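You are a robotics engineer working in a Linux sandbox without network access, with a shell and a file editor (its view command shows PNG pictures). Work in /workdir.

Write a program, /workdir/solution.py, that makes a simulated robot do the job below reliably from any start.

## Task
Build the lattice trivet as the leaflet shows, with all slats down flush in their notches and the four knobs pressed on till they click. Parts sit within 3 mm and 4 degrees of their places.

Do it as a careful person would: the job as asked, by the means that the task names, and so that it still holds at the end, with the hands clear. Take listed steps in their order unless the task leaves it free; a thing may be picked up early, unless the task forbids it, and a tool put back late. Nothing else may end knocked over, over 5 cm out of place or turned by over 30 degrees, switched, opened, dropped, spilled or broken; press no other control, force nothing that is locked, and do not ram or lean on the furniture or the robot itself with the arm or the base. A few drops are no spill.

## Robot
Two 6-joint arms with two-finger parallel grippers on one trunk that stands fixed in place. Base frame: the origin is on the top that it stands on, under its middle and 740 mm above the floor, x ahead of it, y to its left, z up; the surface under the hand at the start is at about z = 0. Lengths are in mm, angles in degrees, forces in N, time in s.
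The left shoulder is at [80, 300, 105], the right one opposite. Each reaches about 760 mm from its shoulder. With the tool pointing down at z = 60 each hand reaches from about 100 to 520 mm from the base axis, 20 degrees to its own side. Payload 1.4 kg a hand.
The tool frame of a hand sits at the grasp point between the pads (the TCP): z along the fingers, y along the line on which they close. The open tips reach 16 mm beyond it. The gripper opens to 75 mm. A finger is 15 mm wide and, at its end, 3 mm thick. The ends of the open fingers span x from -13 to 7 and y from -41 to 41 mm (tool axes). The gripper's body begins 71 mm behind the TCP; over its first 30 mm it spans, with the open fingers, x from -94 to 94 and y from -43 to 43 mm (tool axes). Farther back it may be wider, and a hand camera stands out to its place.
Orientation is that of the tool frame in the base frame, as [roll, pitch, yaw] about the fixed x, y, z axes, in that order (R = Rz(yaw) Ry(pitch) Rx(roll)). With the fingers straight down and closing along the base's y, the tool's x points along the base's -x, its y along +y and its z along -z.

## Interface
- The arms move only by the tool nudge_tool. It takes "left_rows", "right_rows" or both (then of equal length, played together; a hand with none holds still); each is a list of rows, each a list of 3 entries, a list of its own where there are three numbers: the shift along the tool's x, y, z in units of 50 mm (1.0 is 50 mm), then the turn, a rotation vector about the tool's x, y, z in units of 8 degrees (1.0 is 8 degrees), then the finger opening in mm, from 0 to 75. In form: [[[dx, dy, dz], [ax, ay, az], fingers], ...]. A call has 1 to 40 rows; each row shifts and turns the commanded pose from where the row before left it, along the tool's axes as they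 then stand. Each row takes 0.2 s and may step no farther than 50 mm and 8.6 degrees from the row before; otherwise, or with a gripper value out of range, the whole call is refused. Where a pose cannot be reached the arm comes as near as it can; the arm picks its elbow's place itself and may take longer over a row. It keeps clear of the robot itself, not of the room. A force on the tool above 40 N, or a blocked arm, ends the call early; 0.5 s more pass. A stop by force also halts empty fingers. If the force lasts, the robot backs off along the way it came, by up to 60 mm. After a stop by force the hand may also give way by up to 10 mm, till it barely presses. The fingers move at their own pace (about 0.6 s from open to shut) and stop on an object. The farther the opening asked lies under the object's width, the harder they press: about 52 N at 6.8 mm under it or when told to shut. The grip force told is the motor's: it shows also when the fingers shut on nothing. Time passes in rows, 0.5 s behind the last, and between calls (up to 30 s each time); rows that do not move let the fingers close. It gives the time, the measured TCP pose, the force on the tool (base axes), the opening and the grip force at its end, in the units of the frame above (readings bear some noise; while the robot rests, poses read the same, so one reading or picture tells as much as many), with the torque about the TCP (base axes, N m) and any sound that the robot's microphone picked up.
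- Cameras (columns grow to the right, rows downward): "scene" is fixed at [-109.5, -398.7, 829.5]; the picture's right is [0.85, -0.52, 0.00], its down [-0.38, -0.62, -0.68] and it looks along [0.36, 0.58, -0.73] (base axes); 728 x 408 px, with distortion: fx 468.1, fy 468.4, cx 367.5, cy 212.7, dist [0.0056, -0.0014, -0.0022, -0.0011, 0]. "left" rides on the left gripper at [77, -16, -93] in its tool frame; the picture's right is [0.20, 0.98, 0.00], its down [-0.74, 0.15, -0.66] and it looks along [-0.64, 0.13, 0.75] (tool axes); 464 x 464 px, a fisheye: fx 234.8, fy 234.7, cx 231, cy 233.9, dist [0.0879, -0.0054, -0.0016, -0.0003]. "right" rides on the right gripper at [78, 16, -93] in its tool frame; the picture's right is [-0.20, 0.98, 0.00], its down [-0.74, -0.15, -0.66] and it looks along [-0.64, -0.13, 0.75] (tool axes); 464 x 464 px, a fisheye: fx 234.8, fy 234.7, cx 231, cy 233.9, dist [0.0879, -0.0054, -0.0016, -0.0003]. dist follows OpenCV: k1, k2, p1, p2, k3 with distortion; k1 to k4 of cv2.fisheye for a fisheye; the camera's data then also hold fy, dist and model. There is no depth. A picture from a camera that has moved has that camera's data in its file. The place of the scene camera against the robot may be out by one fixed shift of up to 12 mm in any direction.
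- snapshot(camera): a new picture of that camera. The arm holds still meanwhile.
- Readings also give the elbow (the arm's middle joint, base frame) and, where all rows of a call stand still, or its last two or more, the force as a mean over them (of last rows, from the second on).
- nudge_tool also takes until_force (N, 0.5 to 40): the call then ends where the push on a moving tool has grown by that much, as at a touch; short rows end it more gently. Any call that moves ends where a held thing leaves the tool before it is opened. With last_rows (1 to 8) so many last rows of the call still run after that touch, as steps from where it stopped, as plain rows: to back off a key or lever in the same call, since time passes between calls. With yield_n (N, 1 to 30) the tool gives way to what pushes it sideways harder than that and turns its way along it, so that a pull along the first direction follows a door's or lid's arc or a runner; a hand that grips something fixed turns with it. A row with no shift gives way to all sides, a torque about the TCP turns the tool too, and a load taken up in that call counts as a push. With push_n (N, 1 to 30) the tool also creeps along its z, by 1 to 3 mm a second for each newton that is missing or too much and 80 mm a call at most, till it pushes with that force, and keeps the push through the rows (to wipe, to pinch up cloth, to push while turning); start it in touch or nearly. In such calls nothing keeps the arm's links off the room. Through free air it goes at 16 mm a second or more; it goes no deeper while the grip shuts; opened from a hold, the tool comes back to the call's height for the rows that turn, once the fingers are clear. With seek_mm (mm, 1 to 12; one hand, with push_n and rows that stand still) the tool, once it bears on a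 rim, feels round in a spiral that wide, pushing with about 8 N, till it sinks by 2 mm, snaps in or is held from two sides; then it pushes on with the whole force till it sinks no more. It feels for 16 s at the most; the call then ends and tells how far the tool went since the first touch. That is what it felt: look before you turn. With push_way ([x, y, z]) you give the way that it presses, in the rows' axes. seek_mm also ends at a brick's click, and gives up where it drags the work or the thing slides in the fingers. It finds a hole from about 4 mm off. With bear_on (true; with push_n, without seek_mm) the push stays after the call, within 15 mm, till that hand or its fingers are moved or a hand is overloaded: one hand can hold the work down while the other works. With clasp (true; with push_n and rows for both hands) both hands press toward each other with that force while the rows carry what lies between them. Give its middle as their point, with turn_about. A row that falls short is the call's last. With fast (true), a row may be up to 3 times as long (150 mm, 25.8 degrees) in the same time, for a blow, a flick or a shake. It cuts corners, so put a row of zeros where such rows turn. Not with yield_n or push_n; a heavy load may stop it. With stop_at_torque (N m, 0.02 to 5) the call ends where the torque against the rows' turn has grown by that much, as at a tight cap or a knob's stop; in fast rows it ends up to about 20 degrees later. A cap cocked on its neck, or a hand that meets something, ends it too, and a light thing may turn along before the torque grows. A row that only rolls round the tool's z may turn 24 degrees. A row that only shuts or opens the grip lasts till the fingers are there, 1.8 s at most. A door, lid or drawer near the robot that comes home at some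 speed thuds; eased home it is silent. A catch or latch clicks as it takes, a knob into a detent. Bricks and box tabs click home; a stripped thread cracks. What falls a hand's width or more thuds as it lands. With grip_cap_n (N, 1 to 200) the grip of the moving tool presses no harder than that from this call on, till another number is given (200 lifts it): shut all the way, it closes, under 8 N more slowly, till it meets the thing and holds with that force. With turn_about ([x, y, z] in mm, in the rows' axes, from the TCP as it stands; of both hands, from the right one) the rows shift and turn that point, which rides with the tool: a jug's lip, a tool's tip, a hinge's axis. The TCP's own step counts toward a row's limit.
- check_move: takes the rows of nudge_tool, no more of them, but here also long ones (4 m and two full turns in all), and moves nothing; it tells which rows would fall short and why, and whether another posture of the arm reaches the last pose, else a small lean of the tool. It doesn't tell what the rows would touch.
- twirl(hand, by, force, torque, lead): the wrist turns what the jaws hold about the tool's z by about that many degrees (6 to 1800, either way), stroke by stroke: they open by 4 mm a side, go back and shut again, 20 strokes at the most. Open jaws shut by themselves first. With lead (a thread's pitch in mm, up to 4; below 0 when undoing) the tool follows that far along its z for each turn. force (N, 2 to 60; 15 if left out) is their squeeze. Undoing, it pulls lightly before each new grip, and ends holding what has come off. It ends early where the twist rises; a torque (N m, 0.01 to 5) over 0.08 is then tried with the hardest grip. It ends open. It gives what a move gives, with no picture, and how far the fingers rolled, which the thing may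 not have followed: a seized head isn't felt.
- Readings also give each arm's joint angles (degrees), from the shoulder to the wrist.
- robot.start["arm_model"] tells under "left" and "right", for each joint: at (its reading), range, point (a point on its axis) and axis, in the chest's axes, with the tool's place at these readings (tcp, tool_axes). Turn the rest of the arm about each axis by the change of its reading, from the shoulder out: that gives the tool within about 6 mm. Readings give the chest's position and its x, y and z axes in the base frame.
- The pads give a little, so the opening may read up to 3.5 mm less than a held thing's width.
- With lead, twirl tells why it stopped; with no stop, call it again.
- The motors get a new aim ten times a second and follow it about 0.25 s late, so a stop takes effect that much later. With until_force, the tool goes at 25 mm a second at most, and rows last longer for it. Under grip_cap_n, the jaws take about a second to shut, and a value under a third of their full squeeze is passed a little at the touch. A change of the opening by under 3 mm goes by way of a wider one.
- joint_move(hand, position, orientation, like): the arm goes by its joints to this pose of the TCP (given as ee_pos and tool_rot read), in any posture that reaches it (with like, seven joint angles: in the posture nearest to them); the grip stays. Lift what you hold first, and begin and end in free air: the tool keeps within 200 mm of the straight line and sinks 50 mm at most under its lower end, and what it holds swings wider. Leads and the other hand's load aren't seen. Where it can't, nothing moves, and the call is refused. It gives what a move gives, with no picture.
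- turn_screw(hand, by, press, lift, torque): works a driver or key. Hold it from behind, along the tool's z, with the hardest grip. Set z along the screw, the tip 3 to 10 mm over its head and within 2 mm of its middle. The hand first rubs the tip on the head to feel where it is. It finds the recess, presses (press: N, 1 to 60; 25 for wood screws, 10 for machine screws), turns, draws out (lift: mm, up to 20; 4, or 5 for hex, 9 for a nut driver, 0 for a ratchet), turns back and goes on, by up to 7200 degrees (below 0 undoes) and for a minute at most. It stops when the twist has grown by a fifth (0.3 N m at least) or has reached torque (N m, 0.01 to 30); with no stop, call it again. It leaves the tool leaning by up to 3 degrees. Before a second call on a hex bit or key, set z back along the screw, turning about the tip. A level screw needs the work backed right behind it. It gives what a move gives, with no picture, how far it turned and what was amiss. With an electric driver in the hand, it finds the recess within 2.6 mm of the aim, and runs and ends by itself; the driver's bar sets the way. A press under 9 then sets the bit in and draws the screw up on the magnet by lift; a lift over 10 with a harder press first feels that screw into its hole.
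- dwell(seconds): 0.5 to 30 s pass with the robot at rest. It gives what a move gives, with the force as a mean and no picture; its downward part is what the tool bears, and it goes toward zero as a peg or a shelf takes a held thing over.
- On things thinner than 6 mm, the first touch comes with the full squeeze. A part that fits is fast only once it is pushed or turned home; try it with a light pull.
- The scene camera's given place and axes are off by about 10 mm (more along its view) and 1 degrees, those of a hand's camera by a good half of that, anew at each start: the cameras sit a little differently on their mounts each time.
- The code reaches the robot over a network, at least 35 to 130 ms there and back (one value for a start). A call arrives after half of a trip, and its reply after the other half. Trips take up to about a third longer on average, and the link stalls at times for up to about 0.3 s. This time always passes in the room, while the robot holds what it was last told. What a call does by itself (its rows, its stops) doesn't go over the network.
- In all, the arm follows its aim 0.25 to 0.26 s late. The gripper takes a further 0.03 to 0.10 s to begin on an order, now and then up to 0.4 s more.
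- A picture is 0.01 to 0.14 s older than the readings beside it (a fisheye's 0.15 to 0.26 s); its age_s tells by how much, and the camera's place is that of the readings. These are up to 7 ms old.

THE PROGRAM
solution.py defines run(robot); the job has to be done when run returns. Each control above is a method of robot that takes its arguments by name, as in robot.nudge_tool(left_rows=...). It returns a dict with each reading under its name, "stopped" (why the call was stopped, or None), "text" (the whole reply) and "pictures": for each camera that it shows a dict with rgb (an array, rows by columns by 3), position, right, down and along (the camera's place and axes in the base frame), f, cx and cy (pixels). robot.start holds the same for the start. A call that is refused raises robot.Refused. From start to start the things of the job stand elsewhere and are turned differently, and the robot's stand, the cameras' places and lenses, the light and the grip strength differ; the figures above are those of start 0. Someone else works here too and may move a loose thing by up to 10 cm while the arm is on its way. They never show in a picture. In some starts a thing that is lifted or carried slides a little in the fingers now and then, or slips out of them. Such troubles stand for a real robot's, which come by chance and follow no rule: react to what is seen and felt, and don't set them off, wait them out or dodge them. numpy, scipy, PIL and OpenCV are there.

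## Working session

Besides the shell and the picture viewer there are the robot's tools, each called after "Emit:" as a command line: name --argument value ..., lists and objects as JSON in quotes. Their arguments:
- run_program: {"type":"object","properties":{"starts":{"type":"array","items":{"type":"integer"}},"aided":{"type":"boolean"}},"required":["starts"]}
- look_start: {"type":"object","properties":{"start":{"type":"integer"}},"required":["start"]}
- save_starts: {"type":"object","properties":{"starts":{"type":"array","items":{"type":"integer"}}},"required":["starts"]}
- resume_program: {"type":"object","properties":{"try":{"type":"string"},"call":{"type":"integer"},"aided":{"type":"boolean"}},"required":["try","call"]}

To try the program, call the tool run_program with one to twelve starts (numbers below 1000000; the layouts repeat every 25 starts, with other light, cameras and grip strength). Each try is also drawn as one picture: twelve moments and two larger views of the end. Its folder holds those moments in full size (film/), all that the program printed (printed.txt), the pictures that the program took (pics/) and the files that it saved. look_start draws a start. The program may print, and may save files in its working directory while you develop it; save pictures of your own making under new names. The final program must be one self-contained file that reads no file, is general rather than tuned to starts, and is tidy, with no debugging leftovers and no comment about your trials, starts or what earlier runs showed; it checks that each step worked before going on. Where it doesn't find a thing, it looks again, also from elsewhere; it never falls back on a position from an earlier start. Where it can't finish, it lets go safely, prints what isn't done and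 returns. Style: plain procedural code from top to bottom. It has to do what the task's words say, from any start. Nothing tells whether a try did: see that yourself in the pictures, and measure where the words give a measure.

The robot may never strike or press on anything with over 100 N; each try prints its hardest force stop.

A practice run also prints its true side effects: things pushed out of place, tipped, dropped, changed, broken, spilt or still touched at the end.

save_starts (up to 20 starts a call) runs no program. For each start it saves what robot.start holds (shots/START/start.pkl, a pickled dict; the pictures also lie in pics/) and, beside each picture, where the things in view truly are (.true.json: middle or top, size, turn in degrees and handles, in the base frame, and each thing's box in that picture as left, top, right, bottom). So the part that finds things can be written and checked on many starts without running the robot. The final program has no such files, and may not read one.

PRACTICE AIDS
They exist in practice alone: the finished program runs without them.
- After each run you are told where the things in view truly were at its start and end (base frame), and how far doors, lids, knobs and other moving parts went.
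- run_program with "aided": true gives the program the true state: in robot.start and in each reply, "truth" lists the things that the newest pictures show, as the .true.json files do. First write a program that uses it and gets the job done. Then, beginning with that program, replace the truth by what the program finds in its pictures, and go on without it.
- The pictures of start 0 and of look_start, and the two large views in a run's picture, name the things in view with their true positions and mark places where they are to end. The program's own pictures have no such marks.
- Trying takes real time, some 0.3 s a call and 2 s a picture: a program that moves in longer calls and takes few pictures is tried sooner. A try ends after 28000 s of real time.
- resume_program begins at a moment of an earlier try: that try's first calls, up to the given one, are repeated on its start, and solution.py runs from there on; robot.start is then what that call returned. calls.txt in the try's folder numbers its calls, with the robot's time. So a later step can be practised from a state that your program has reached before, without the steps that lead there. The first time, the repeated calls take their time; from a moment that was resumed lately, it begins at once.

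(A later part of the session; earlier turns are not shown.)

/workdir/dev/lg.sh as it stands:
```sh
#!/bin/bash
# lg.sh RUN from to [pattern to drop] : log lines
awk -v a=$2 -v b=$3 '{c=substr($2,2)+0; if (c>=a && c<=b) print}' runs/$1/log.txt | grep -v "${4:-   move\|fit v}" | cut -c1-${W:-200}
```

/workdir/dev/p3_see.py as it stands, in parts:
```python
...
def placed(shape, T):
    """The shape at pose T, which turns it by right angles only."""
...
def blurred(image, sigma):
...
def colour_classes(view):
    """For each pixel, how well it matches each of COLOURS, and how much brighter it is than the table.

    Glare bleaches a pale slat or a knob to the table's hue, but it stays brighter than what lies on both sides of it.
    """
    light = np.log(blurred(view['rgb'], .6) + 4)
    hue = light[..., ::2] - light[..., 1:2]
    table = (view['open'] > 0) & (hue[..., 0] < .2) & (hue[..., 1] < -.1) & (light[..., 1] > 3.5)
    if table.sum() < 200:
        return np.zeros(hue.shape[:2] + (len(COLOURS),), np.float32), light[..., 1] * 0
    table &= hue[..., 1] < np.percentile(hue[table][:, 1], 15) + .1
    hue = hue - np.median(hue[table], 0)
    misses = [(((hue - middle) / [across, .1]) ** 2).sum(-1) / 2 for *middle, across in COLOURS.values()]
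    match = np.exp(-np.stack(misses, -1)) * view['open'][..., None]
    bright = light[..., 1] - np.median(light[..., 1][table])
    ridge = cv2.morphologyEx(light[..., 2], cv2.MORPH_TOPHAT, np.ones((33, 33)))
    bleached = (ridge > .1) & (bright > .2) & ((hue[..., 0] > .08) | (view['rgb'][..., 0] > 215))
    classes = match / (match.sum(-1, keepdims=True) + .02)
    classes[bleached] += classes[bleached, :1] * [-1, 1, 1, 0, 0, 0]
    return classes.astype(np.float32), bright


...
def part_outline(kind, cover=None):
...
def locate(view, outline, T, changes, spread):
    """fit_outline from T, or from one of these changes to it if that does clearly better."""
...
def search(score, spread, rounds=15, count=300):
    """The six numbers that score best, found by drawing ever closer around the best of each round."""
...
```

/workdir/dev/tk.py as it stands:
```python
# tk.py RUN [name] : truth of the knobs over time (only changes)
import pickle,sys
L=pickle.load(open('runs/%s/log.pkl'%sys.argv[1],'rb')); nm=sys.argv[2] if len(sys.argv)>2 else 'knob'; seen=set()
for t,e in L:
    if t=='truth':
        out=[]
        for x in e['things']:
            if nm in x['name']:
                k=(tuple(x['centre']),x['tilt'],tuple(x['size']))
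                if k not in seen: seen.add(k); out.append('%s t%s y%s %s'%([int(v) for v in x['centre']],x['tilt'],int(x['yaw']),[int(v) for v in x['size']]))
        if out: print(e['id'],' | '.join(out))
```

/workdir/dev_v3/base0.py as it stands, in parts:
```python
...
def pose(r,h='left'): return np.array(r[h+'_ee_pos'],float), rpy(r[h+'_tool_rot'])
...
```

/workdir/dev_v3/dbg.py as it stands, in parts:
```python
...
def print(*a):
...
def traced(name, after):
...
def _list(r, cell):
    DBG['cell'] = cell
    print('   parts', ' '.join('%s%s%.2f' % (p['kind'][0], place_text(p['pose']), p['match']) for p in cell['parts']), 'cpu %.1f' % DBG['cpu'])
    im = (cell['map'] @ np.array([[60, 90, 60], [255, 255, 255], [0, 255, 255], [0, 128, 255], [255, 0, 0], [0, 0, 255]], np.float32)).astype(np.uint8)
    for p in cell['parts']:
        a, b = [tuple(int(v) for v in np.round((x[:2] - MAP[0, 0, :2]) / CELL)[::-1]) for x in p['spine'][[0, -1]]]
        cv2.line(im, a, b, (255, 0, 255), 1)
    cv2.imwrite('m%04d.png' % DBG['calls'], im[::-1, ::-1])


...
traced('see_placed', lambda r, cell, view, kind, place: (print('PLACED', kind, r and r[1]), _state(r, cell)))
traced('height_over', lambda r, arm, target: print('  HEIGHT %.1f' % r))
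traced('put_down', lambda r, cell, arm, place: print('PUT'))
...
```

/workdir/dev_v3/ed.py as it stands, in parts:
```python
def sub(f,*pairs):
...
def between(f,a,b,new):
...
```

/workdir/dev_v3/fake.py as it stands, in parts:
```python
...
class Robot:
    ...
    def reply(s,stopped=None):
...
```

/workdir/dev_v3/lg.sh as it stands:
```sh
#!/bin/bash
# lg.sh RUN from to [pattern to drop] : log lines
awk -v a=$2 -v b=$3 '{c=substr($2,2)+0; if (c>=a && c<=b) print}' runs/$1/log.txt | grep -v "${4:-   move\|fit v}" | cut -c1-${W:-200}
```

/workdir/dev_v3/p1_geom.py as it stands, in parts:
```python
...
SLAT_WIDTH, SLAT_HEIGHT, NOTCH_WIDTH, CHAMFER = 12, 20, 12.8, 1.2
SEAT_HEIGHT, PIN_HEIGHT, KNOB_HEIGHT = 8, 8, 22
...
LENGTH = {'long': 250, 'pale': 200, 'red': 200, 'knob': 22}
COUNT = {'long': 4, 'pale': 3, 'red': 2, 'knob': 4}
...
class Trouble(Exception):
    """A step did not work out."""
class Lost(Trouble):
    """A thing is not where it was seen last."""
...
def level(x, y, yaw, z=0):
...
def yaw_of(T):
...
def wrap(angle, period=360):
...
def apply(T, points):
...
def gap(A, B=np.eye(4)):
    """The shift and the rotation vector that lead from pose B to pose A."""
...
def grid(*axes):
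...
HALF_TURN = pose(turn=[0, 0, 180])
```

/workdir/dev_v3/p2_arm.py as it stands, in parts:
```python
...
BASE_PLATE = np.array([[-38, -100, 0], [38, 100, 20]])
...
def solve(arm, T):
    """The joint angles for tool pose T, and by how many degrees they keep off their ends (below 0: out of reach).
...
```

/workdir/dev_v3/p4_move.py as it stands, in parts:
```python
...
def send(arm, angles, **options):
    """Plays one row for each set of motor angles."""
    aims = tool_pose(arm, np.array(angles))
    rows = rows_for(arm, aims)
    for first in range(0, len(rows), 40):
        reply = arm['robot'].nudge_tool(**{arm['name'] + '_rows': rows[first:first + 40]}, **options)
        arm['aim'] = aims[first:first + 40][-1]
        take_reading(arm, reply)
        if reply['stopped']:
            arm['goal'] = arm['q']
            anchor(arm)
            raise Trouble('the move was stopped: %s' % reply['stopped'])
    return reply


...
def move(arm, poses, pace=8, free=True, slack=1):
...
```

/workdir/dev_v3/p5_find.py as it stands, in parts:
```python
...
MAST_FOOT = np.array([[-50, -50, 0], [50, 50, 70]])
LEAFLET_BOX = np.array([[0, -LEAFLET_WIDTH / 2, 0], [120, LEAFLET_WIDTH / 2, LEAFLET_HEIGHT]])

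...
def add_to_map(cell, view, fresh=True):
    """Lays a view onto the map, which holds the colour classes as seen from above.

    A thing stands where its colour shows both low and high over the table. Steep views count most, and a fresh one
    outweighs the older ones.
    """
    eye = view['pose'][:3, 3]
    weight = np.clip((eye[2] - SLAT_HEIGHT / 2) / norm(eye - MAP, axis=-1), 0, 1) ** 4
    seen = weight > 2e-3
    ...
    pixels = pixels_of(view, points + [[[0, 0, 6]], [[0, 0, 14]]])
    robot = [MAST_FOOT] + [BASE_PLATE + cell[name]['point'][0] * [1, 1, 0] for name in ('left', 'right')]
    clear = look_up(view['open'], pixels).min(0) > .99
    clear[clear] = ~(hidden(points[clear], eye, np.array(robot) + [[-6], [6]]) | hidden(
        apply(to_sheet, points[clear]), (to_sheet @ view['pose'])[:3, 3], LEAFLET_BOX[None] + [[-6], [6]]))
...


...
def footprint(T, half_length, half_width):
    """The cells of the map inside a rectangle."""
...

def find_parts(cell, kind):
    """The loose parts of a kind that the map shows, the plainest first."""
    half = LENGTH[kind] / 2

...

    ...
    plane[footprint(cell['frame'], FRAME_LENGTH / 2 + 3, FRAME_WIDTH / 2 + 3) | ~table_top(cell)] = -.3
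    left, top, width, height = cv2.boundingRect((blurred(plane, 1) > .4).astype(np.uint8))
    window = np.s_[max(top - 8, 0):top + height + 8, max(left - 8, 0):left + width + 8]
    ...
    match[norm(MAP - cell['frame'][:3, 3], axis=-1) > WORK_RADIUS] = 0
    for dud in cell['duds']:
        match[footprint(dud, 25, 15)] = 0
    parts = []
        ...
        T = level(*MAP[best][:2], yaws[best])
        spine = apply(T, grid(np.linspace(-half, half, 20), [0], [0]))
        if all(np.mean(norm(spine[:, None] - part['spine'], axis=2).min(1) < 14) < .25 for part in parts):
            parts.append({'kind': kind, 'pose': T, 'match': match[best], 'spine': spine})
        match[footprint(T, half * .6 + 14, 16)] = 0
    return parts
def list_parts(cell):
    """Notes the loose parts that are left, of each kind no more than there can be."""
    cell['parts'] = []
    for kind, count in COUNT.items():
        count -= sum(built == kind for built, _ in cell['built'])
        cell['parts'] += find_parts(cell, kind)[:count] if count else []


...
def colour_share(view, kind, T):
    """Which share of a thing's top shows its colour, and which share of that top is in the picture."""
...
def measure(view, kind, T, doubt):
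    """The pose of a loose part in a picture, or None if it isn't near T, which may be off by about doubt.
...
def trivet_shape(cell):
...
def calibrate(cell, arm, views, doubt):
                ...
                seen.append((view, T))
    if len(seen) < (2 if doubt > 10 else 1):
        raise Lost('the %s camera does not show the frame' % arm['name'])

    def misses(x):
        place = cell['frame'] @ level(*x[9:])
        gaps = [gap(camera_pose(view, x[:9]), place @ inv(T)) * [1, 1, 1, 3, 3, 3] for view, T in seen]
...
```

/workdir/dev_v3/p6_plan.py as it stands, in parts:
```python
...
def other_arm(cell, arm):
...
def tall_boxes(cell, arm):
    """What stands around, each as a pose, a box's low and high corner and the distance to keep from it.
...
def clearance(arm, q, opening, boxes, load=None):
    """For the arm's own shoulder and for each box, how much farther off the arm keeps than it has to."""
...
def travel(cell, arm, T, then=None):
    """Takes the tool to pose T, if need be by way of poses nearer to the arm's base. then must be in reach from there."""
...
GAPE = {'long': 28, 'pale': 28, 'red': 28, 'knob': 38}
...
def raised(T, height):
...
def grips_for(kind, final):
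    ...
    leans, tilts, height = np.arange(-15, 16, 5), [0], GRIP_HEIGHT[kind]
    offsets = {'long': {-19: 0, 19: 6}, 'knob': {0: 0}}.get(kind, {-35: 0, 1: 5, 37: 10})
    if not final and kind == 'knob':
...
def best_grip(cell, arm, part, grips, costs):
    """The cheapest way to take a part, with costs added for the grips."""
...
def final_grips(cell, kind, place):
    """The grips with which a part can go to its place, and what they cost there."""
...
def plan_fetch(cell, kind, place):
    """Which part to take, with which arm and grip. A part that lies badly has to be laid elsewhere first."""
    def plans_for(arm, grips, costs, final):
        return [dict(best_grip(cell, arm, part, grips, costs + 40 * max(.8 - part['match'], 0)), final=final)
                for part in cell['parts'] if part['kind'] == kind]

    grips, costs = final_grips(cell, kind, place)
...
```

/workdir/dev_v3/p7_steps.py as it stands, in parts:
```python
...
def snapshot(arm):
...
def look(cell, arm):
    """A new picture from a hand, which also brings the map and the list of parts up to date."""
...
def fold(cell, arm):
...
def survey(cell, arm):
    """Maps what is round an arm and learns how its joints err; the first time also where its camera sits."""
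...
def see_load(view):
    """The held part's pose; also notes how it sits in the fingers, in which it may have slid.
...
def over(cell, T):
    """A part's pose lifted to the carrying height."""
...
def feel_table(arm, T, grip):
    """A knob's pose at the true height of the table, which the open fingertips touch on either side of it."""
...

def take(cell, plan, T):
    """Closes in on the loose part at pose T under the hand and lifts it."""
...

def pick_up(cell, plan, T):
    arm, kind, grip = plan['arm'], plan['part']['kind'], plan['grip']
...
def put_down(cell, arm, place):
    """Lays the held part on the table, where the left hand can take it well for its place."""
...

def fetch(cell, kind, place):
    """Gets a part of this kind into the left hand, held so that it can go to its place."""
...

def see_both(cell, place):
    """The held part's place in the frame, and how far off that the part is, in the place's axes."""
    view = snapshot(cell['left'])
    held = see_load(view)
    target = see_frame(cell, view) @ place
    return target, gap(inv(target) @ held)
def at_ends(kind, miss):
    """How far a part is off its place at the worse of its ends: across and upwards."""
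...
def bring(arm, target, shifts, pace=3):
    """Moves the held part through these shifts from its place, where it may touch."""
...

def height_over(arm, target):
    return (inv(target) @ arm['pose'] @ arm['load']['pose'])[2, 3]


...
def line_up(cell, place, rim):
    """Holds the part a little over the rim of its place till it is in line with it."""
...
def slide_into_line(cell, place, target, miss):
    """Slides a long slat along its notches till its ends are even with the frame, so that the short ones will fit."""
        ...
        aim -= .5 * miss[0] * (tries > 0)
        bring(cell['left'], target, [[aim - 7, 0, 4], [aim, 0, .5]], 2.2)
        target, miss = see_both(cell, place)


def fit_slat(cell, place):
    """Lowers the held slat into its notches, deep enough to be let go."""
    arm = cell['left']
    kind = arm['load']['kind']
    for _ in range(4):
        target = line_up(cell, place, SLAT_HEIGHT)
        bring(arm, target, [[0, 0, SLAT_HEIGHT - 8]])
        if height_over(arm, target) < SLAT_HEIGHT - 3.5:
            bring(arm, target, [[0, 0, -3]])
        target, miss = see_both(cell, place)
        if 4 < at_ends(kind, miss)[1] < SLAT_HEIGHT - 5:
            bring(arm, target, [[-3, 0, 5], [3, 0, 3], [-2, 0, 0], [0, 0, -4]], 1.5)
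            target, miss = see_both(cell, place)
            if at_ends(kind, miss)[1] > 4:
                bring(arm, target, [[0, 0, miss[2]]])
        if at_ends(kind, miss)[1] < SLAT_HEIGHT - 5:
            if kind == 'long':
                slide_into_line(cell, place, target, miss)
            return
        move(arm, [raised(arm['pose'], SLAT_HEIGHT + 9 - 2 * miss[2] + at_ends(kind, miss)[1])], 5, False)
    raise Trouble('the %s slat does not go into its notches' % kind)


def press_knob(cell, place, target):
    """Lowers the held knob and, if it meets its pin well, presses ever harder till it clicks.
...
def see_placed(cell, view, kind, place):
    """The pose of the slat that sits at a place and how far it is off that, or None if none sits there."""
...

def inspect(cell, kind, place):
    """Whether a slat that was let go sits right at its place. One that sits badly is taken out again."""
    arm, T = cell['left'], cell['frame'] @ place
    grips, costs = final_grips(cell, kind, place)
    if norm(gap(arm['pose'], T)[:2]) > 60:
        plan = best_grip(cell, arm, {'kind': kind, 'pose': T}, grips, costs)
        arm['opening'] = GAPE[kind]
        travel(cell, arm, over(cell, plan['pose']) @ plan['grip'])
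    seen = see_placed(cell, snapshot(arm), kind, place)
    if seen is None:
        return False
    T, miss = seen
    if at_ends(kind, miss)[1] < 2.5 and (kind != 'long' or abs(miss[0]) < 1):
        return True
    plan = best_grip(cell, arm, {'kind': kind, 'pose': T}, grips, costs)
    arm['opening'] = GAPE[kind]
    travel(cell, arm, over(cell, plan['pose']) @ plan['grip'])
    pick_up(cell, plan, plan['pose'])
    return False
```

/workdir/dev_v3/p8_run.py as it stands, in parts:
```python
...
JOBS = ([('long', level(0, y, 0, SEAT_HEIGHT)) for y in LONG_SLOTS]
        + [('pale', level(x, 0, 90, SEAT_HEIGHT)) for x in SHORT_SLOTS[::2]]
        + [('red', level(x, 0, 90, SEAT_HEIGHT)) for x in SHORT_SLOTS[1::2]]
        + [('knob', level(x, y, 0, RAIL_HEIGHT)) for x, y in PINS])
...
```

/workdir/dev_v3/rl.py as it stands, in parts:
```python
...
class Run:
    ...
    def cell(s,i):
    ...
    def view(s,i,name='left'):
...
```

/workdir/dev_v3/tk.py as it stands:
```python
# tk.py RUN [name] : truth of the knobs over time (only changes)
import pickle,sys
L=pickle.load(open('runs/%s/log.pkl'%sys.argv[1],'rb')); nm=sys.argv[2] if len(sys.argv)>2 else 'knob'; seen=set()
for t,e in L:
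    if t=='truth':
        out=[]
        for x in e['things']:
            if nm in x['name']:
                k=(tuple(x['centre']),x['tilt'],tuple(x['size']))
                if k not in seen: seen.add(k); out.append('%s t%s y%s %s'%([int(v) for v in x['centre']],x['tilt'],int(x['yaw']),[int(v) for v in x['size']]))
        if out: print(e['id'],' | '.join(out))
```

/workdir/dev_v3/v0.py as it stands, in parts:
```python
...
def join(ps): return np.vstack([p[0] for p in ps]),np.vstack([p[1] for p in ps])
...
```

```bash
cd /workdir; export OMP_NUM_THREADS=1 OPENBLAS_NUM_THREADS=1; cat > dev/t41.py <<'E'
# slats in their notches: estimators against truth
exec(open('dev/rl.py').read()); import re
rows=[]
for d in sorted(glob.glob('runs/%s_start*'%sys.argv[1])):
    R=Run(d[5:]); tr={e['id']:e['things'] for t,e in R.LOG if t=='truth'}; st={e['id']:e['cell'] for e in R.states}; hover=None
    for l in open(d+'/log.txt'):
        if '  MISS' not in l and 'PLACED' not in l or 'None' in l: continue
        i=int(l.split()[1][1:]); c=R.cell(i); ld=c['left']['load'] if 'MISS' in l else None
        c=[e['cell'] for e in R.states if e['id']==i][0]; ld=c['left']['load']
        kind=ld['kind'] if ld else l.split()[3]
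        if kind=='knob': continue
        m=np.array(l.split('[')[1].split(']')[0].split(),float)
        if m[2]>17: hover=ld['pose']; continue
        es=R.fits[i]; frs=[e for e in es if len(e['pts'])>900][-2:]; fr=frs[1] if frs[1]['hits']>1.04*frs[0]['hits'] else frs[0]
        F=[x for x in tr[i] if 'frame' in x['name']][0]; F=level(*F['centre'][:2],F['yaw']); W=es[0]['view']['pose']@fr['T']
        if abs(wrap(yaw_of(F)-yaw_of(W)))>90: F=F@HALF_TURN
        place=JOBS[len(c['built'])][1]
        if (fr['T']@place)[1,0]<0: place=place@HALF_TURN
        S=[x for x in tr[i] if 'slat' in x['name'] and abs(max(x['size'])-LENGTH[kind])<5]
        P=apply(inv(F@place),[x['centre'] for x in S])-[0,0,10]; k=np.argmin(norm(P,axis=1)); p=P[k]
        if norm(p)>25: continue
        v=R.view(i); tgt=fr['T']@place; out=[]
        cur=gap(inv(tgt)@inv(c['left']['camera'])@ld['pose']) if ld else m*np.nan
        fix=gap(inv(tgt)@inv(c['left']['camera'])@hover) if ld else m*np.nan
        ol=part_outline(kind,placed(trivet_shape(c),inv(place).round()))
        T,h,s=locate(v,ol,tgt,grid(np.arange(-6,6.1,1),[0],[0],[0],[0],[0]),[2,.3,.2,.1,.1,.15]); a=gap(inv(tgt)@T)
        T,h,s2=locate(v,ol,tgt,grid(np.arange(-4, 5), [0], np.arange(0, 15, 2), [0], np.arange(-4, 5), [0]),[2, .3, 1, .3, .5, .15]); b=gap(inv(tgt)@T)
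        rows.append([int(d.split('start')[1]),i,kind=='long',bool(ld),p[0],p[2],S[k]['tilt'],cur[0],cur[2],fix[0],fix[2],a[0],s,b[0],b[2],s2])
pickle.dump(rows,open('/tmp/rows%s.pkl'%sys.argv[1],'wb'))
E
python3 dev/t41.py 015 & python3 dev/t41.py 016; wait; cat > /tmp/b.py <<'E'
import pickle,numpy as np; np.set_printoptions(precision=2,suppress=True,linewidth=160)
a=np.array(pickle.load(open('/tmp/rows015.pkl','rb'))+pickle.load(open('/tmp/rows016.pkl','rb')),float)
for lg in (1,0):
  for held in (1,0):
    r=a[(a[:,2]==lg)&(a[:,3]==held)]; print('long' if lg else 'short','held' if held else 'free',len(r),'true z',np.percentile(r[:,5],[10,50,90,100]))
    for n,x,z in (('cur',7,8),('fix',9,10),('tight',11,None),('loose',13,14)):
        e=r[:,x]-r[:,4]
        if np.isnan(e).all(): continue
        print('   %6s along mean %.2f sd %.2f p95 %.2f max %.2f'%(n,e.mean(),e.std(),np.percentile(abs(e),95),abs(e).max()), '' if z is None else 'z mean %.2f sd %.2f min %.1f max %.1f'%((r[:,z]-r[:,5]).mean(),(r[:,z]-r[:,5]).std(),(r[:,z]-r[:,5]).min(),(r[:,z]-r[:,5]).max()))
E
python3 /tmp/b.py
```

```text
long held 264 true z [ 0.  1. 11. 18.]
      cur along mean 0.25 sd 1.02 p95 2.46 max 4.00 z mean -0.44 sd 0.97 min -3.7 max 1.7
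      fix along mean 0.04 sd 0.69 p95 1.50 max 2.18 z mean -0.29 sd 0.76 min -4.0 max 2.2
    tight along mean 0.70 sd 1.44 p95 3.65 max 8.37 
    loose along mean 0.26 sd 0.93 p95 2.35 max 4.01 z mean -0.74 sd 1.04 min -5.1 max 0.8
long free 98 true z [ 0.  0.  0. 12.]
    tight along mean -0.10 sd 0.79 p95 1.04 max 5.68 
    loose along mean -0.08 sd 0.55 p95 1.02 max 1.39 z mean -0.64 sd 0.51 min -3.3 max 0.1
short held 128 true z [ 0.  2. 10. 20.]
      cur along mean 0.25 sd 1.10 p95 2.23 max 4.80 z mean -0.10 sd 1.65 min -5.7 max 4.9
      fix along mean 0.14 sd 0.90 p95 1.64 max 4.69 z mean -0.10 sd 1.44 min -4.2 max 3.9
    tight along mean 0.56 sd 1.43 p95 2.66 max 10.29 
    loose along mean 0.21 sd 0.88 p95 1.47 max 5.51 z mean -0.69 sd 1.64 min -6.6 max 10.2
short free 94 true z [ 0.  0.  0. 10.]
    tight along mean 0.28 sd 1.54 p95 1.74 max 12.65 
    loose along mean 0.22 sd 1.15 p95 1.47 max 7.37 z mean -0.32 sd 1.08 min -8.3 max 0.8
```

```bash
cd /workdir; export OMP_NUM_THREADS=1 OPENBLAS_NUM_THREADS=1; cat > dev/t42.py <<'E'
# placed slats seen from aside (neighbours in the inspection pictures), and empty slots
exec(open('dev/rl.py').read()); import re
rows=[]
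for d in sorted(glob.glob('runs/%s_start*'%sys.argv[1])):
    R=Run(d[5:]); tr={e['id']:e['things'] for t,e in R.LOG if t=='truth'}
    for l in open(d+'/log.txt'):
        if 'PLACED' not in l or 'None' in l: continue
        i=int(l.split()[1][1:]); c=[e['cell'] for e in R.states if e['id']==i][0]; n=len(c['built'])
        es=R.fits[i]; frs=[e for e in es if len(e['pts'])>900][-2:]; fr=frs[1] if frs[1]['hits']>1.04*frs[0]['hits'] else frs[0]
        F=[x for x in tr[i] if 'frame' in x['name']][0]; F=level(*F['centre'][:2],F['yaw']); W=es[0]['view']['pose']@fr['T']
        if abs(wrap(yaw_of(F)-yaw_of(W)))>90: F=F@HALF_TURN
        v=R.view(i)
        for j in (range(4) if n<4 else range(4,9)):
            kind,place=JOBS[j]; tgt=fr['T']@place; off=inv(tgt)[1,3]*np.sign(tgt[1,0])
            if abs(off)>110: continue
            S=[x for x in tr[i] if 'slat' in x['name'] and abs(max(x['size'])-LENGTH[kind])<5]
            P=apply(inv(F@place),[x['centre'] for x in S])-[0,0,10]; k=np.argmin(norm(P,axis=1)); p=P[k]
            if norm(p)>25 and j<=n: continue
            c2=dict(c,built=[JOBS[k] for k in range(n+1) if k!=j])
            ol=part_outline(kind,placed(trivet_shape(c2),inv(place).round()))
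            T,h,s=locate(v,ol,tgt,grid(np.arange(-4, 5), [0], np.arange(0, 15, 2), [0], np.arange(-4, 5), [0]),[2, .3, 1, .3, .5, .15]); b=gap(inv(tgt)@T)
            rows.append([int(d.split('start')[1]),i,j,j<=n,off,p[0],p[2],b[0],b[2],at_ends(kind,b)[1],s,colour_share(v,kind,T)[0]])
pickle.dump(rows,open('/tmp/rows%s.pkl'%sys.argv[1],'wb'))
E
python3 dev/t42.py 015 & python3 dev/t42.py 016; wait; cat > /tmp/b.py <<'E'
import pickle,numpy as np; np.set_printoptions(precision=2,suppress=True,linewidth=160)
a=np.array(pickle.load(open('/tmp/rows015.pkl','rb'))+pickle.load(open('/tmp/rows016.pkl','rb')),float)
for name,js in (('long',range(4)),('pale',(4,5,6)),('red',(7,8))):
  k=np.isin(a[:,2],js); e=a[k&(a[:,3]==0)]
  if len(e): print(name,'EMPTY',len(e),'share p50/max',np.percentile(e[:,10],[50,100]),'colour',np.percentile(e[:,11],[50,95,100]))
  for lo,hi in ((-110,-70),(-70,-35),(-35,0),(0,35),(35,70),(70,110)):
    r=a[k&(a[:,3]==1)&(a[:,4]>lo)&(a[:,4]<=hi)&(a[:,6]<2)]
    if len(r): print('  ',name,lo,hi,len(r),'along sd %.2f max %.1f'%((r[:,7]-r[:,5]).std(),abs(r[:,7]-r[:,5]).max()),'z mean %.2f sd %.2f'%(r[:,8].mean(),r[:,8].std()),'ends max %.1f'%r[:,9].max(),'share min %.2f colour min %.2f'%(r[:,10].min(),r[:,11].min()))
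print(a[(a[:,3]==1)&(a[:,6]>=2)])
E
python3 /tmp/b.py
```

```text
long EMPTY 155 share p50/max [0.1  0.77] colour [0.02 0.12 0.88]
   long -110 -70 10 along sd 0.33 max 0.7 z mean -0.06 sd 0.14 ends max 0.3 share min 0.68 colour min 0.86
   long -70 -35 16 along sd 0.43 max 0.8 z mean -0.11 sd 0.11 ends max 0.4 share min 0.79 colour min 0.78
   long -35 0 101 along sd 0.53 max 1.4 z mean -0.58 sd 0.39 ends max 0.7 share min 0.53 colour min 0.53
   long 0 35 61 along sd 0.49 max 1.1 z mean -0.09 sd 0.28 ends max 6.4 share min 0.52 colour min 0.63
   long 35 70 41 along sd 0.53 max 1.1 z mean -0.04 sd 0.19 ends max 0.4 share min 0.54 colour min 0.79
   long 70 110 19 along sd 0.42 max 1.0 z mean -0.04 sd 0.11 ends max 0.4 share min 0.54 colour min 0.80
pale EMPTY 44 share p50/max [0.3  0.89] colour [0.2  0.77 0.9 ]
   pale -110 -70 15 along sd 0.68 max 1.5 z mean 0.13 sd 0.18 ends max 0.6 share min 0.78 colour min 0.84
   pale -70 -35 37 along sd 0.56 max 1.2 z mean 0.13 sd 0.22 ends max 1.0 share min 0.79 colour min 0.03
   pale -35 0 55 along sd 0.62 max 1.7 z mean 0.09 sd 0.27 ends max 2.1 share min 0.71 colour min 0.37
   pale 0 35 35 along sd 0.49 max 1.2 z mean 0.30 sd 0.29 ends max 1.2 share min 0.70 colour min 0.55
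   pale 35 70 31 along sd 0.55 max 1.4 z mean 0.27 sd 0.25 ends max 1.8 share min 0.69 colour min 0.00
   pale 70 110 21 along sd 0.44 max 1.1 z mean 0.11 sd 0.13 ends max 0.5 share min 0.79 colour min 0.00
red EMPTY 140 share p50/max [0.28 0.81] colour [0.01 0.02 0.98]
   red -110 -70 6 along sd 0.59 max 1.1 z mean 0.05 sd 0.16 ends max 0.4 share min 0.70 colour min 0.97
   red -35 0 31 along sd 0.68 max 2.1 z mean -0.33 sd 0.30 ends max 2.4 share min 0.56 colour min 0.51
   red 0 35 1 along sd 0.00 max 1.1 z mean -0.70 sd 0.00 ends max 3.2 share min 0.89 colour min 0.93
   red 35 70 12 along sd 0.93 max 1.7 z mean -0.15 sd 0.21 ends max 0.4 share min 0.64 colour min 0.93
   red 70 110 1 along sd 0.00 max 0.3 z mean 0.00 sd 0.00 ends max 0.0 share min 0.00 colour min 0.00
[[ 13.   226.     0.     1.   -14.85   0.64  14.    -2.05  15.23  17.33   0.49   0.86]
 [ 13.   253.     0.     1.   -17.08  -0.28  14.    -0.95  13.76  21.15   0.64   0.78]
 [ 13.   414.     5.     1.   -15.83   0.81   7.    -0.09   6.41  11.95   0.73   0.87]
 [ 13.   434.     5.     1.   -16.22   0.     6.     0.01   8.05  13.36   0.73   0.86]
 [ 13.   454.     5.     1.   -16.46  -2.79  11.    -1.7    8.78  11.67   0.73   0.87]
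 [  3.   222.     0.     1.   -18.12  -1.78  13.    -2.59  13.93  20.17   0.53   0.57]
 [  3.   256.     0.     1.   -18.95  -2.77  13.    -1.94  13.14  16.78   0.57   0.58]
 [  3.   375.     5.     1.   -17.49   1.    10.     1.04   8.47  11.71   0.71   0.77]
 [  3.   395.     5.     1.   -18.34   1.     7.     0.11   7.99  15.3    0.77   0.77]
 [  3.   417.     5.     1.   -18.88   1.     6.    -0.07   4.83  11.76   0.77   0.76]
 [  7.   283.     1.     1.   -19.01  -0.17  11.    -0.1    8.42  16.27   0.68   0.79]
 [  7.   317.     1.     1.   -19.62   0.68  12.     1.55   8.71  14.18   0.68   0.79]
 [  7.   351.     1.     1.   -18.34   0.49  11.     0.21   9.87  16.12   0.66   0.79]
 [  8.   222.     6.     1.   -17.25  -3.1   10.    -2.42   8.57  10.04   0.81   0.7 ]
 [ 12.   354.     8.     1.   -13.68   4.36  10.    -0.59   8.28  11.21   0.63   0.95]
 [ 19.   284.     6.     1.   -19.68   0.65  10.     0.38   6.84   9.84   0.63   0.76]
 [ 19.   306.     6.     1.   -20.07  -1.35  10.    -1.67   6.9   10.05   0.65   0.71]
 [ 19.   328.     6.     1.   -19.86  -0.35  10.    -0.8    7.     7.05   0.62   0.73]
 [  4.   346.     8.     1.   -15.06   4.16  10.    -1.91   1.65   2.04   0.72   0.92]]
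```

```bash
cd /workdir; export OMP_NUM_THREADS=1 OPENBLAS_NUM_THREADS=1; cat >> /tmp/b.py <<'E'
print('odd empties'); print(a[(a[:,3]==0)&(a[:,10]>.45)&(a[:,11]>.25)][:,[0,1,2,4,6,8,10,11]])
print('odd present'); print(a[(a[:,3]==1)&((a[:,10]<.5)|(a[:,11]<.5))][:,[0,1,2,4,6,8,10,11]])
E
python3 /tmp/b.py | sed -n '/odd empties/,$p'; python3 dev/tk.py 016_start19 short | awk '$1>160 && $1<300' | cut -c1-90 | head -8;  W=150 dev/lg.sh 016_start19 168 178 "fit v\|parts" | cut -c1-200; python3 - <<'E'
import cv2,numpy as np,glob
fs=sorted(glob.glob('runs/016_start19/v0*.png')); ids=[int(f[-8:-4]) for f in fs]; print([i for i in ids if 165<i<290])
E
```

```text
odd empties
[[ 23.   238.     5.    54.67   0.     0.84   0.89   0.9 ]
 [ 23.   238.     6.   -21.33   0.     0.11   0.83   0.84]
 [ 23.   266.     7.   -21.43   0.    -0.14   0.69   0.96]
 [ 23.   291.     7.    54.26   0.    -0.15   0.81   0.98]
 [ 23.   291.     8.   -21.74   0.    -0.09   0.63   0.97]
 [  3.   436.     6.   -19.04   0.     0.23   0.78   0.83]
 [  3.   456.     7.   -17.88   0.     1.96   0.56   0.79]
 [  7.   387.     2.   -20.06   7.     7.18   0.77   0.83]
 [  7.   409.     2.   -18.5    8.     7.49   0.69   0.82]
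 [  7.   429.     2.   -18.03   8.     8.07   0.65   0.79]
 [  7.   452.     3.   -19.47   0.    -0.39   0.69   0.84]
 [  7.   472.     3.    96.29   0.    -0.09   0.75   0.88]]
odd present
[[  0.   360.     7.    78.51   0.     0.     0.     0.  ]
 [ 13.   226.     0.   -14.85  14.    15.23   0.49   0.86]
 [ 22.   337.     5.    64.23   0.     1.04   0.69   0.  ]
 [ 22.   337.     6.   -11.77   0.     0.74   0.77   0.37]
 [ 22.   361.     5.   -50.4    0.     0.37   0.79   0.03]
 [ 22.   381.     4.   101.21   0.     0.13   0.79   0.  ]
 [ 22.   381.     6.   -50.79   0.     0.66   0.86   0.14]]
176 [322, 35, 10] t180 y-4 [200, 12, 20]
207 [266, 173, 59] t0 y-5 [200, 12, 20]
209 [270, 175, 39] t1 y-5 [200, 12, 20]
211 [268, 174, 38] t1 y-5 [200, 12, 20]
213 [272, 174, 41] t1 y-5 [200, 12, 20]
216 [271, 173, 18] t0 y-5 [200, 12, 20]
255 [315, -39, 60] t180 y9 [200, 12, 20]
271 [275, 247, 63] t179 y-5 [200, 12, 20]
 335 c168       colour pale 0.84 seen 0.96
 339 c169    move 7 z25 miss [ 0.53 -1.25  2.75 -0.32 -0.08  0.1 ] F [0.7, 0.2, 0.6] w 28.1
 343 c171    move 8 z80 miss [-0.41  1.28 -3.93  0.47  0.32  0.  ] F [-0.9, 1.5, -1.8] w 11.1
 343 c171 TAKEN pale 11.1 [ 0.95 -0.    2.66 -0.    0.06  0.  ]
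 345 c173    KEYS {'stopped in row 10 (left hand)': 'the held thing left the tool; the commanded pose is now the measured one'}
 345 c173    STOP stopped in row 10 (left hand): the held thing left the tool; the commanded pose is now the measured one
 345 c173    TEXT ['stopped in row 10 (left hand): the held thing left the tool; the commanded pose is now the measured one']
 346 c174 follow TROUBLE the move was stopped: stopped in row 10 (left hand): the held thing left the tool; the commanded pose is now the measured one
 346 c174 travel TROUBLE the move was stopped: stopped in row 10 (left hand): the held thing left the tool; the commanded pose is now the measured one
 346 c174 pale part: the move was stopped: stopped in row 10 (left hand): the held thing left the tool; the commanded pose is now the measured one
 348 c176 PLAN pale right (362,-120,-3) x0/l-4 cost 40 False cpu 0.2
 353 c178    move 14 z376 miss [-2.49  0.53  2.38 -0.19 -0.72  0.41] F [-0.2, -0.9, 2.3] w 28.0
[166, 168, 176, 181, 184, 187, 190, 193, 198, 200, 207, 209, 211, 213, 216, 219, 220, 223, 226, 229, 232, 235, 238, 241, 244, 247, 249, 255, 262, 264, 271, 273, 275, 278, 280, 284]
```

```bash
cd /workdir; ls runs | tr '\n' ' '; echo; grep -l "left the tool" runs/*/log.txt runs/*/printed.txt 2>/dev/null; grep -H "STOP" runs/*/log.txt | cut -c6-150
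```

```text
002_start1 004_start0 005_start0 006_start0 007_start0 008_start0 008_start22 008_start5 009_start0 010_start0 011_start0 011_start110 011_start13 011_start21 011_start22 011_start224 011_start305 011_start420 012_start0 013_start0 013_start5 014_start0 014_start22 014_start5 015_start0 015_start1 015_start10 015_start13 015_start2 015_start20 015_start21 015_start23 015_start3 015_start5 015_start7 015_start8 016_start11 016_start12 016_start14 016_start16 016_start17 016_start18 016_start19 016_start22 016_start24 016_start4 016_start6 016_start9 f0 f1 f5 
runs/015_start21/log.txt
runs/016_start19/log.txt
015_start1/log.txt: 801 c424    STOP stopped in row 16 (left hand): the force on the tool passed its limit at 50 N (the readings are from after t
015_start1/log.txt: 812 c431    STOP stopped in row 8 (left hand): the force on the tool passed its limit at 40 N (the readings are from after th
015_start1/log.txt: 824 c439    STOP stopped in row 16 (left hand): the force on the tool passed its limit at 48 N (the readings are from after t
015_start1/log.txt: 837 c447    STOP stopped in row 16 (left hand): the force on the tool passed its limit at 49 N (the readings are from after t
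015_start13/log.txt: 274 c134    STOP stopped in row 3 (left hand): it sank and bears again, or is held from two sides; the commanded pose is now
015_start2/log.txt: 786 c430    STOP stopped in row 3 (left hand): it sank and bears again, or is held from two sides; the commanded pose is now 
015_start21/log.txt: 334 c163    STOP stopped in row 8 (left hand): the held thing left the tool; the commanded pose is now the measured one
015_start3/log.txt: 163 c82    STOP stopped in row 6 (left hand): the force on the tool passed its limit at 40 N (the readings are from after the
016_start19/log.txt: 345 c173    STOP stopped in row 10 (left hand): the held thing left the tool; the commanded pose is now the measured one
016_start19/log.txt: 639 c333    STOP stopped in row 10 (left hand): the held thing left the tool; the commanded pose is now the measured one
```

```bash
cd /workdir; export OMP_NUM_THREADS=1 OPENBLAS_NUM_THREADS=1; python3 dev/tk.py 015_start21 short | awk '$1>160 && $1<260' | cut -c1-120 | head -5; python3 - <<'E'
exec(open('dev/ed.py').read())
sub('p3_see.py',('''    bleached = (ridge > .1) & (bright > .2) & ((hue[..., 0] > .08) | (view['rgb'][..., 0] > 215))
''','''    red = view['rgb'][..., 0]
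    bleached = (ridge > .1) & ((bright > .2) & ((hue[..., 0] > .08) | (red > 215)) | (red > 248))
'''))
sub('p4_move.py',('''        if reply['stopped']:
''','''        if reply['stopped'] or 'out of reach' in reply['text']:
'''),('''raise Trouble('the move was stopped: %s' % reply['stopped'])''','''raise Trouble('the move was cut short: %s' % (reply['stopped'] or 'out of reach'))'''))
sub('p5_find.py',('''    robot = [MAST_FOOT] + [BASE_PLATE + cell[name]['point'][0] * [1, 1, 0] for name in ('left', 'right')]
''','''    screens = [MAST_FOOT] + [BASE_PLATE + cell[name]['point'][0] * [1, 1, 0] for name in ('left', 'right')]
    screens += [KNOB_BOX + (cell['frame'] @ place)[:3, 3] for kind, place in cell['built'] if kind == 'knob']
'''),('np.array(robot) + [[-6], [6]]','np.array(screens) + [[-6], [6]]'),
('''LEAFLET_BOX = ''','''KNOB_BOX = np.array([[-11, -11, 0], [11, 11, KNOB_HEIGHT]])
LEAFLET_BOX = '''),
('''def find_parts(cell, kind):
    """The loose parts of a kind that the map shows, the plainest first."""
''','''def overlap(kind, A, B):
    """Whether two poses are too close together to be those of two parts."""
    a, b = apply(np.array([A, B]), grid(np.linspace(-.5, .5, 20) * LENGTH[kind], [0], [0]))[..., :2]
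    return np.mean(norm(a[:, None] - b, axis=2).min(1) < 14) >= .25


def find_parts(cell, kind):
    """The loose parts of a kind that the map shows, the plainest first. One that was listed before may show faintly."""
'''),
('''    for dud in cell['duds']:
''','''    for part in cell['parts']:
        near = footprint(part['pose'], 20, 8) & (part['kind'] == kind)
        match[near] = np.maximum(match[near], .35 + match[near] / 4)
    for dud in cell['duds']:
'''),
('''(blurred(plane, 1) > .4)''','''(blurred(plane, 1) > .25)'''),
('''        spine = apply(T, grid(np.linspace(-half, half, 20), [0], [0]))
        if all(np.mean(norm(spine[:, None] - part['spine'], axis=2).min(1) < 14) < .25 for part in parts):
            parts.append({'kind': kind, 'pose': T, 'match': match[best], 'spine': spine})
''','''        if not any(overlap(kind, T, part['pose']) for part in parts):
            parts.append({'kind': kind, 'pose': T, 'match': match[best]})
'''),
('''    cell['parts'] = []
    for kind, count in COUNT.items():
        count -= sum(built == kind for built, _ in cell['built'])
        cell['parts'] += find_parts(cell, kind)[:count] if count else []
''','''    left = {kind: count - sum(built == kind for built, _ in cell['built']) for kind, count in COUNT.items()}
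    cell['parts'] = [part for kind in left if left[kind] for part in find_parts(cell, kind)[:left[kind]]]
'''),
('''    if len(seen) < (2 if doubt > 10 else 1):
''','''    if len(seen) < (2 if doubt > 10 else 1) - arm['known']:
'''),
('''        raise Lost('the %s camera does not show the frame' % arm['name'])
''','''        raise Lost('the %s camera does not show the frame' % arm['name'])
    if len(seen) < 2 and arm['known']:
        return cell['frame']
'''))
sub('dbg.py',('''for x in p['spine'][[0, -1]]]''','''for x in apply(p['pose'], [[-LENGTH[p['kind']] / 2, 0, 0], [LENGTH[p['kind']] / 2, 0, 0]])]'''),
('''traced('height_over', lambda r, arm, target: print('  HEIGHT %.1f' % r))''','''traced('offset_from', lambda r, arm, target: print('  HEIGHT', r))'''),
('''lambda r, cell, place: (print('  MISS\'''','''lambda r, cell, place, *a, **k: (print('  MISS\''''))
sub('p6_plan.py',('{-35: 0, 1: 5, 37: 10}','{-35: 0, 1: 15}'),
('''        return [dict(best_grip(cell, arm, part, grips, costs + 40 * max(.8 - part['match'], 0)), final=final)
                for part in cell['parts'] if part['kind'] == kind]
''','''        return [dict(best_grip(cell, arm, part, grips, costs + doubt(part)), final=final)
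                for part in cell['parts'] if part['kind'] == kind]
'''),
('''    def plans_for(arm, grips, costs, final):
''','''    def doubt(part):
        return -5 if 'seen by' in part else 40 * max(.8 - part['match'], 0)

    def plans_for(arm, grips, costs, final):
'''))
between('p7_steps.py','def take(cell','def pick_up','''def take(cell, plan):
    """Closes in on the loose part under the hand and lifts it."""
    arm, kind, grip = plan['arm'], plan['part']['kind'], plan['grip']
    T = feel_table(arm, plan['pose'], grip) if kind == 'knob' else raised(plan['pose'], plan['part']['height'])
    move(arm, [raised(T, 26) @ grip])
    T = measure(snapshot(arm), kind, T, 3)
    if T is None or norm(gap(T, plan['pose'])[:2]) > 20:
        raise Trouble('the %s part has gone' % kind)
    pick_up(cell, plan, T)


''')
between('p7_steps.py','def fetch(cell','# -----','''def look_closely(cell, arm, part):
    """Measures a listed part from above and lists it at its true pose, or strikes it off if it is not there."""
    view, kind = look(cell, arm), part['kind']

    def same(other, T):
        return other['kind'] == kind and overlap(kind, other['pose'], T)

    for guess in [other for other in cell['parts'] if same(other, part['pose'])] + [part]:
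        T = measure(view, kind, guess['pose'], 6)
        if T is not None:
            cell['parts'] = [other for other in cell['parts'] if not same(other, T)]
            cell['parts'] += [dict(part, **{'pose': level(*T[:2, 3], yaw_of(T)), 'height': T[2, 3], 'seen by': arm['name']})]
            return
        cell['duds'].append(guess['pose'])
    list_parts(cell)


def fetch(cell, kind, place):
    """Gets a part of this kind into the left hand, held so that it can go to its place."""
    for _ in range(14):
        plan = plan_fetch(cell, kind, place)
        arm = plan['arm']
        if not arm['known']:
            survey(cell, arm)
            continue
        fold(cell, other_arm(cell, arm))
        above = over(cell, plan['pose']) @ plan['grip']
        way = gap(above, arm['pose'])
        if plan['part'].get('seen by') != arm['name'] or norm(way[:3]) > 30 or norm(way[3:]) > 20:
            arm['opening'] = GAPE[kind]
            travel(cell, arm, above, plan['pose'] @ plan['grip'])
            look_closely(cell, arm, plan['part'])
            continue
        take(cell, plan)
        if plan['final']:
            return
        put_down(cell, arm, place)
    raise Trouble('no %s part could be taken' % kind)


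''')
sub('p7_steps.py',('''def see_both(cell, place):
    """The held part's place in the frame, and how far off that the part is, in the place's axes."""
    view = snapshot(cell['left'])
    held = see_load(view)
''','''def see_both(cell, place, sunk=False):
    """The held part's place in the frame, and how far off that the part is, in the place's axes.

    A slat that is sunk into the frame shows badly, so it is taken to sit in the fingers as before.
    """
    arm = cell['left']
    view = snapshot(arm)
    held = view['pose'] @ inv(arm['camera']) @ arm['load']['pose'] if sunk else see_load(view)
'''),
('''def height_over(arm, target):
    return (inv(target) @ arm['pose'] @ arm['load']['pose'])[2, 3]
''','''def offset_from(arm, target):
    """How far the held part is off its place, by the arm's readings."""
    return (inv(target) @ arm['pose'] @ arm['load']['pose'])[:3, 3]
'''),('height_over(arm, target)','offset_from(arm, target)[2]'),
('''[aim, 0, .5]], 2.2)
        target, miss = see_both(cell, place)
''','''[aim, 0, .5]], 2.2)
        target, miss = see_both(cell, place, True)


def feel_for_notches(arm, target):
    """Slides a short slat that rests on the long ones to and fro, ever farther, till it drops."""
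    rest = offset_from(arm, target)[2]
    for along in (-3, 3, -6, 6, -9, 9):
        bring(arm, target, [[along, 0, rest - 9]], 1.5)
        if offset_from(arm, target)[2] < rest - 3.5:
            break
    bring(arm, target, [[offset_from(arm, target)[0], 0, -2]])
'''))
between('p7_steps.py','def fit_slat(cell','def press_knob','''def fit_slat(cell, place):
    """Lowers the held slat into its notches, deep enough to be let go."""
    arm = cell['left']
    kind = arm['load']['kind']
    for _ in range(4):
        target = line_up(cell, place, SLAT_HEIGHT)
        bring(arm, target, [[0, 0, SLAT_HEIGHT - 8]])
        if offset_from(arm, target)[2] < SLAT_HEIGHT - 3.5:
            bring(arm, target, [[0, 0, -3]])
        target, miss = see_both(cell, place, True)
        if kind != 'long' and 5 < miss[2] < SLAT_HEIGHT - 6:
            feel_for_notches(arm, target)
            target, miss = see_both(cell, place, True)
        if miss[2] < (6 if kind == 'long' else SLAT_HEIGHT - 7):
            if kind == 'long':
                slide_into_line(cell, place, target, miss)
            return
        move(arm, [raised(arm['pose'], SLAT_HEIGHT + 12 - miss[2])], 5, False)
    raise Trouble('the %s slat does not go into its notches' % kind)


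''')
between('p7_steps.py','def inspect(cell',None,'''def inspect(cell, kind, place):
    """Whether a slat sits right at its place, which shows best from aside. One that sits badly is taken out again."""
    arm = cell['left']
    grips, costs = final_grips(cell, kind, place)
    plan = best_grip(cell, arm, {'kind': kind, 'pose': cell['frame'] @ place}, grips, costs)
    sides = over(cell, plan['pose']) @ plan['grip'] @ pose([[0, -45, 0], [0, 70, 0]])
    q, spare = solve(arm, sides)
    room = np.minimum(4 * spare, clearance(arm, q, GAPE[kind], tall_boxes(cell, arm)).min(-1))
    arm['opening'] = GAPE[kind]
    travel(cell, arm, sides[np.argmax(room.clip(None, 20))])
    seen = see_placed(cell, snapshot(arm), kind, place)
    if seen is None:
        return False
    T, miss = seen
    if at_ends(kind, miss)[1] < 2.5 and (kind != 'long' or abs(miss[0]) < 1.1):
        return True
    plan = best_grip(cell, arm, {'kind': kind, 'pose': T}, grips, costs)
    travel(cell, arm, over(cell, plan['pose']) @ plan['grip'])
    pick_up(cell, plan, plan['pose'])
    return False
''')
E
grep -n "spine\|height_over" dev/*.py | grep -v "^dev/t\|x_all_015" | head
```

```text
178 [242, -189, 10] t0 y-21 [200, 12, 20] | [234, -103, 10] t0 y-42 [200, 12, 20] | [250, -134, 10] t0 y-42 [200, 12, 20
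247 [234, -199, 10] t0 y-30 [200, 12, 20] | [220, -126, 10] t0 y-40 [200, 12, 20] | [236, -155, 10] t0 y-40 [200, 12, 20
250 [231, -204, 10] t0 y-34 [200, 12, 20] | [214, -134, 10] t0 y-40 [200, 12, 20] | [230, -163, 10] t0 y-40 [200, 12, 20
253 [229, -237, 10] t1 y-23 [200, 12, 20]
dev/p6_plan.py:197:    spines = apply(spots, grid(np.linspace(-.5, .5, 11) * LENGTH[kind], [0], [0]))
dev/p6_plan.py:198:    spots = spots[look_up(room, (spines - MAP[0, 0])[..., 1::-1] / CELL).min(1) > 24]
```

```bash
cd /workdir; export OMP_NUM_THREADS=1 OPENBLAS_NUM_THREADS=1; cat > /tmp/c.py <<'E'
import re,glob,numpy as np
for kind in ('long','short'):
  out=[]
  for d in sorted(glob.glob('runs/016_start*')):
    k=None; L=[l for l in open(d+'/log.txt') if re.search('TAKEN|MISS|HEIGHT|PLACED',l)]
    for j,l in enumerate(L):
        if 'TAKEN' in l: k=l.split()[3]
        if 'HEIGHT' in l and k!='knob' and (k=='long')==(kind=='long') and 'MISS' in L[j+1]:
            m=np.array(L[j+1].split('[')[1].split(']')[0].split(),float); nxt=L[j+2]
            n=np.array(nxt.split('[')[1].split(']')[0].split(),float) if '[' in nxt else m*np.nan
            if m[2]>3: out.append('%s:%s h%.0f z%.0f t%.1f -> %s z%.0f'%(d[14:],l.split()[1],float(l.split()[3]),m[2],m[4],nxt.split()[2][0],n[2]))
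            else: out.append('')
  print(kind,len(out),' | '.join(o for o in out if o))
E
python3 /tmp/c.py
```

```text
long 81 11:c192 h10 z10 t-4.6 -> M z39 | 11:c201 h19 z19 t0.0 -> M z28 | 16:c46 h18 z18 t-1.3 -> M z29 | 16:c76 h16 z10 t-5.2 -> M z40 | 16:c174 h17 z17 t0.4 -> M z28 | 16:c180 h18 z19 t-1.0 -> M z29 | 16:c190 h17 z18 t0.3 -> M z27 | 17:c50 h20 z20 t0.0 -> M z28 | 17:c83 h15 z11 t5.0 -> M z41 | 17:c90 h19 z20 t0.2 -> M z30 | 19:c100 h16 z5 t1.1 -> M z-0 | 22:c67 h18 z18 t-1.4 -> M z30 | 22:c73 h18 z19 t-1.3 -> M z30 | 22:c186 h16 z10 t-5.6 -> M z42 | 24:c190 h18 z17 t2.6 -> M z33 | 4:c48 h17 z17 t0.1 -> M z28 | 4:c54 h19 z19 t-1.3 -> M z31 | 4:c90 h16 z12 t2.4 -> M z34 | 4:c97 h17 z17 t-0.1 -> M z30 | 4:c103 h20 z20 t-1.4 -> M z33 | 6:c49 h20 z20 t-0.1 -> M z29 | 9:c151 h18 z18 t0.7 -> M z26 | 9:c157 h17 z17 t1.1 -> M z27
short 60 11:c281 h12 z10 t0.1 -> M z1 | 12:c226 h13 z13 t-0.7 -> M z13 | 12:c236 h13 z10 t-0.1 -> M z10 | 12:c346 h13 z9 t1.1 -> M z8 | 12:c370 h12 z9 t-0.3 -> M z8 | 17:c202 h12 z10 t0.4 -> M z11 | 17:c239 h12 z11 t-2.6 -> M z34 | 17:c248 h12 z12 t-2.0 -> M z33 | 17:c257 h11 z11 t-0.2 -> M z11 | 19:c156 h12 z10 t-0.2 -> M z0 | 19:c276 h11 z11 t-0.3 -> M z11 | 19:c298 h12 z10 t0.2 -> M z11 | 19:c320 h11 z10 t0.4 -> M z11 | 22:c235 h13 z3 t-0.7 -> M z3 | 22:c354 h12 z9 t0.2 -> M z3 | 4:c238 h13 z6 t-0.3 -> M z5 | 4:c289 h12 z6 t-0.4 -> M z6 | 4:c338 h11 z7 t-0.4 -> M z8 | 9:c219 h12 z11 t-0.6 -> M z12 | 9:c298 h12 z13 t0.3 -> M z13
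```

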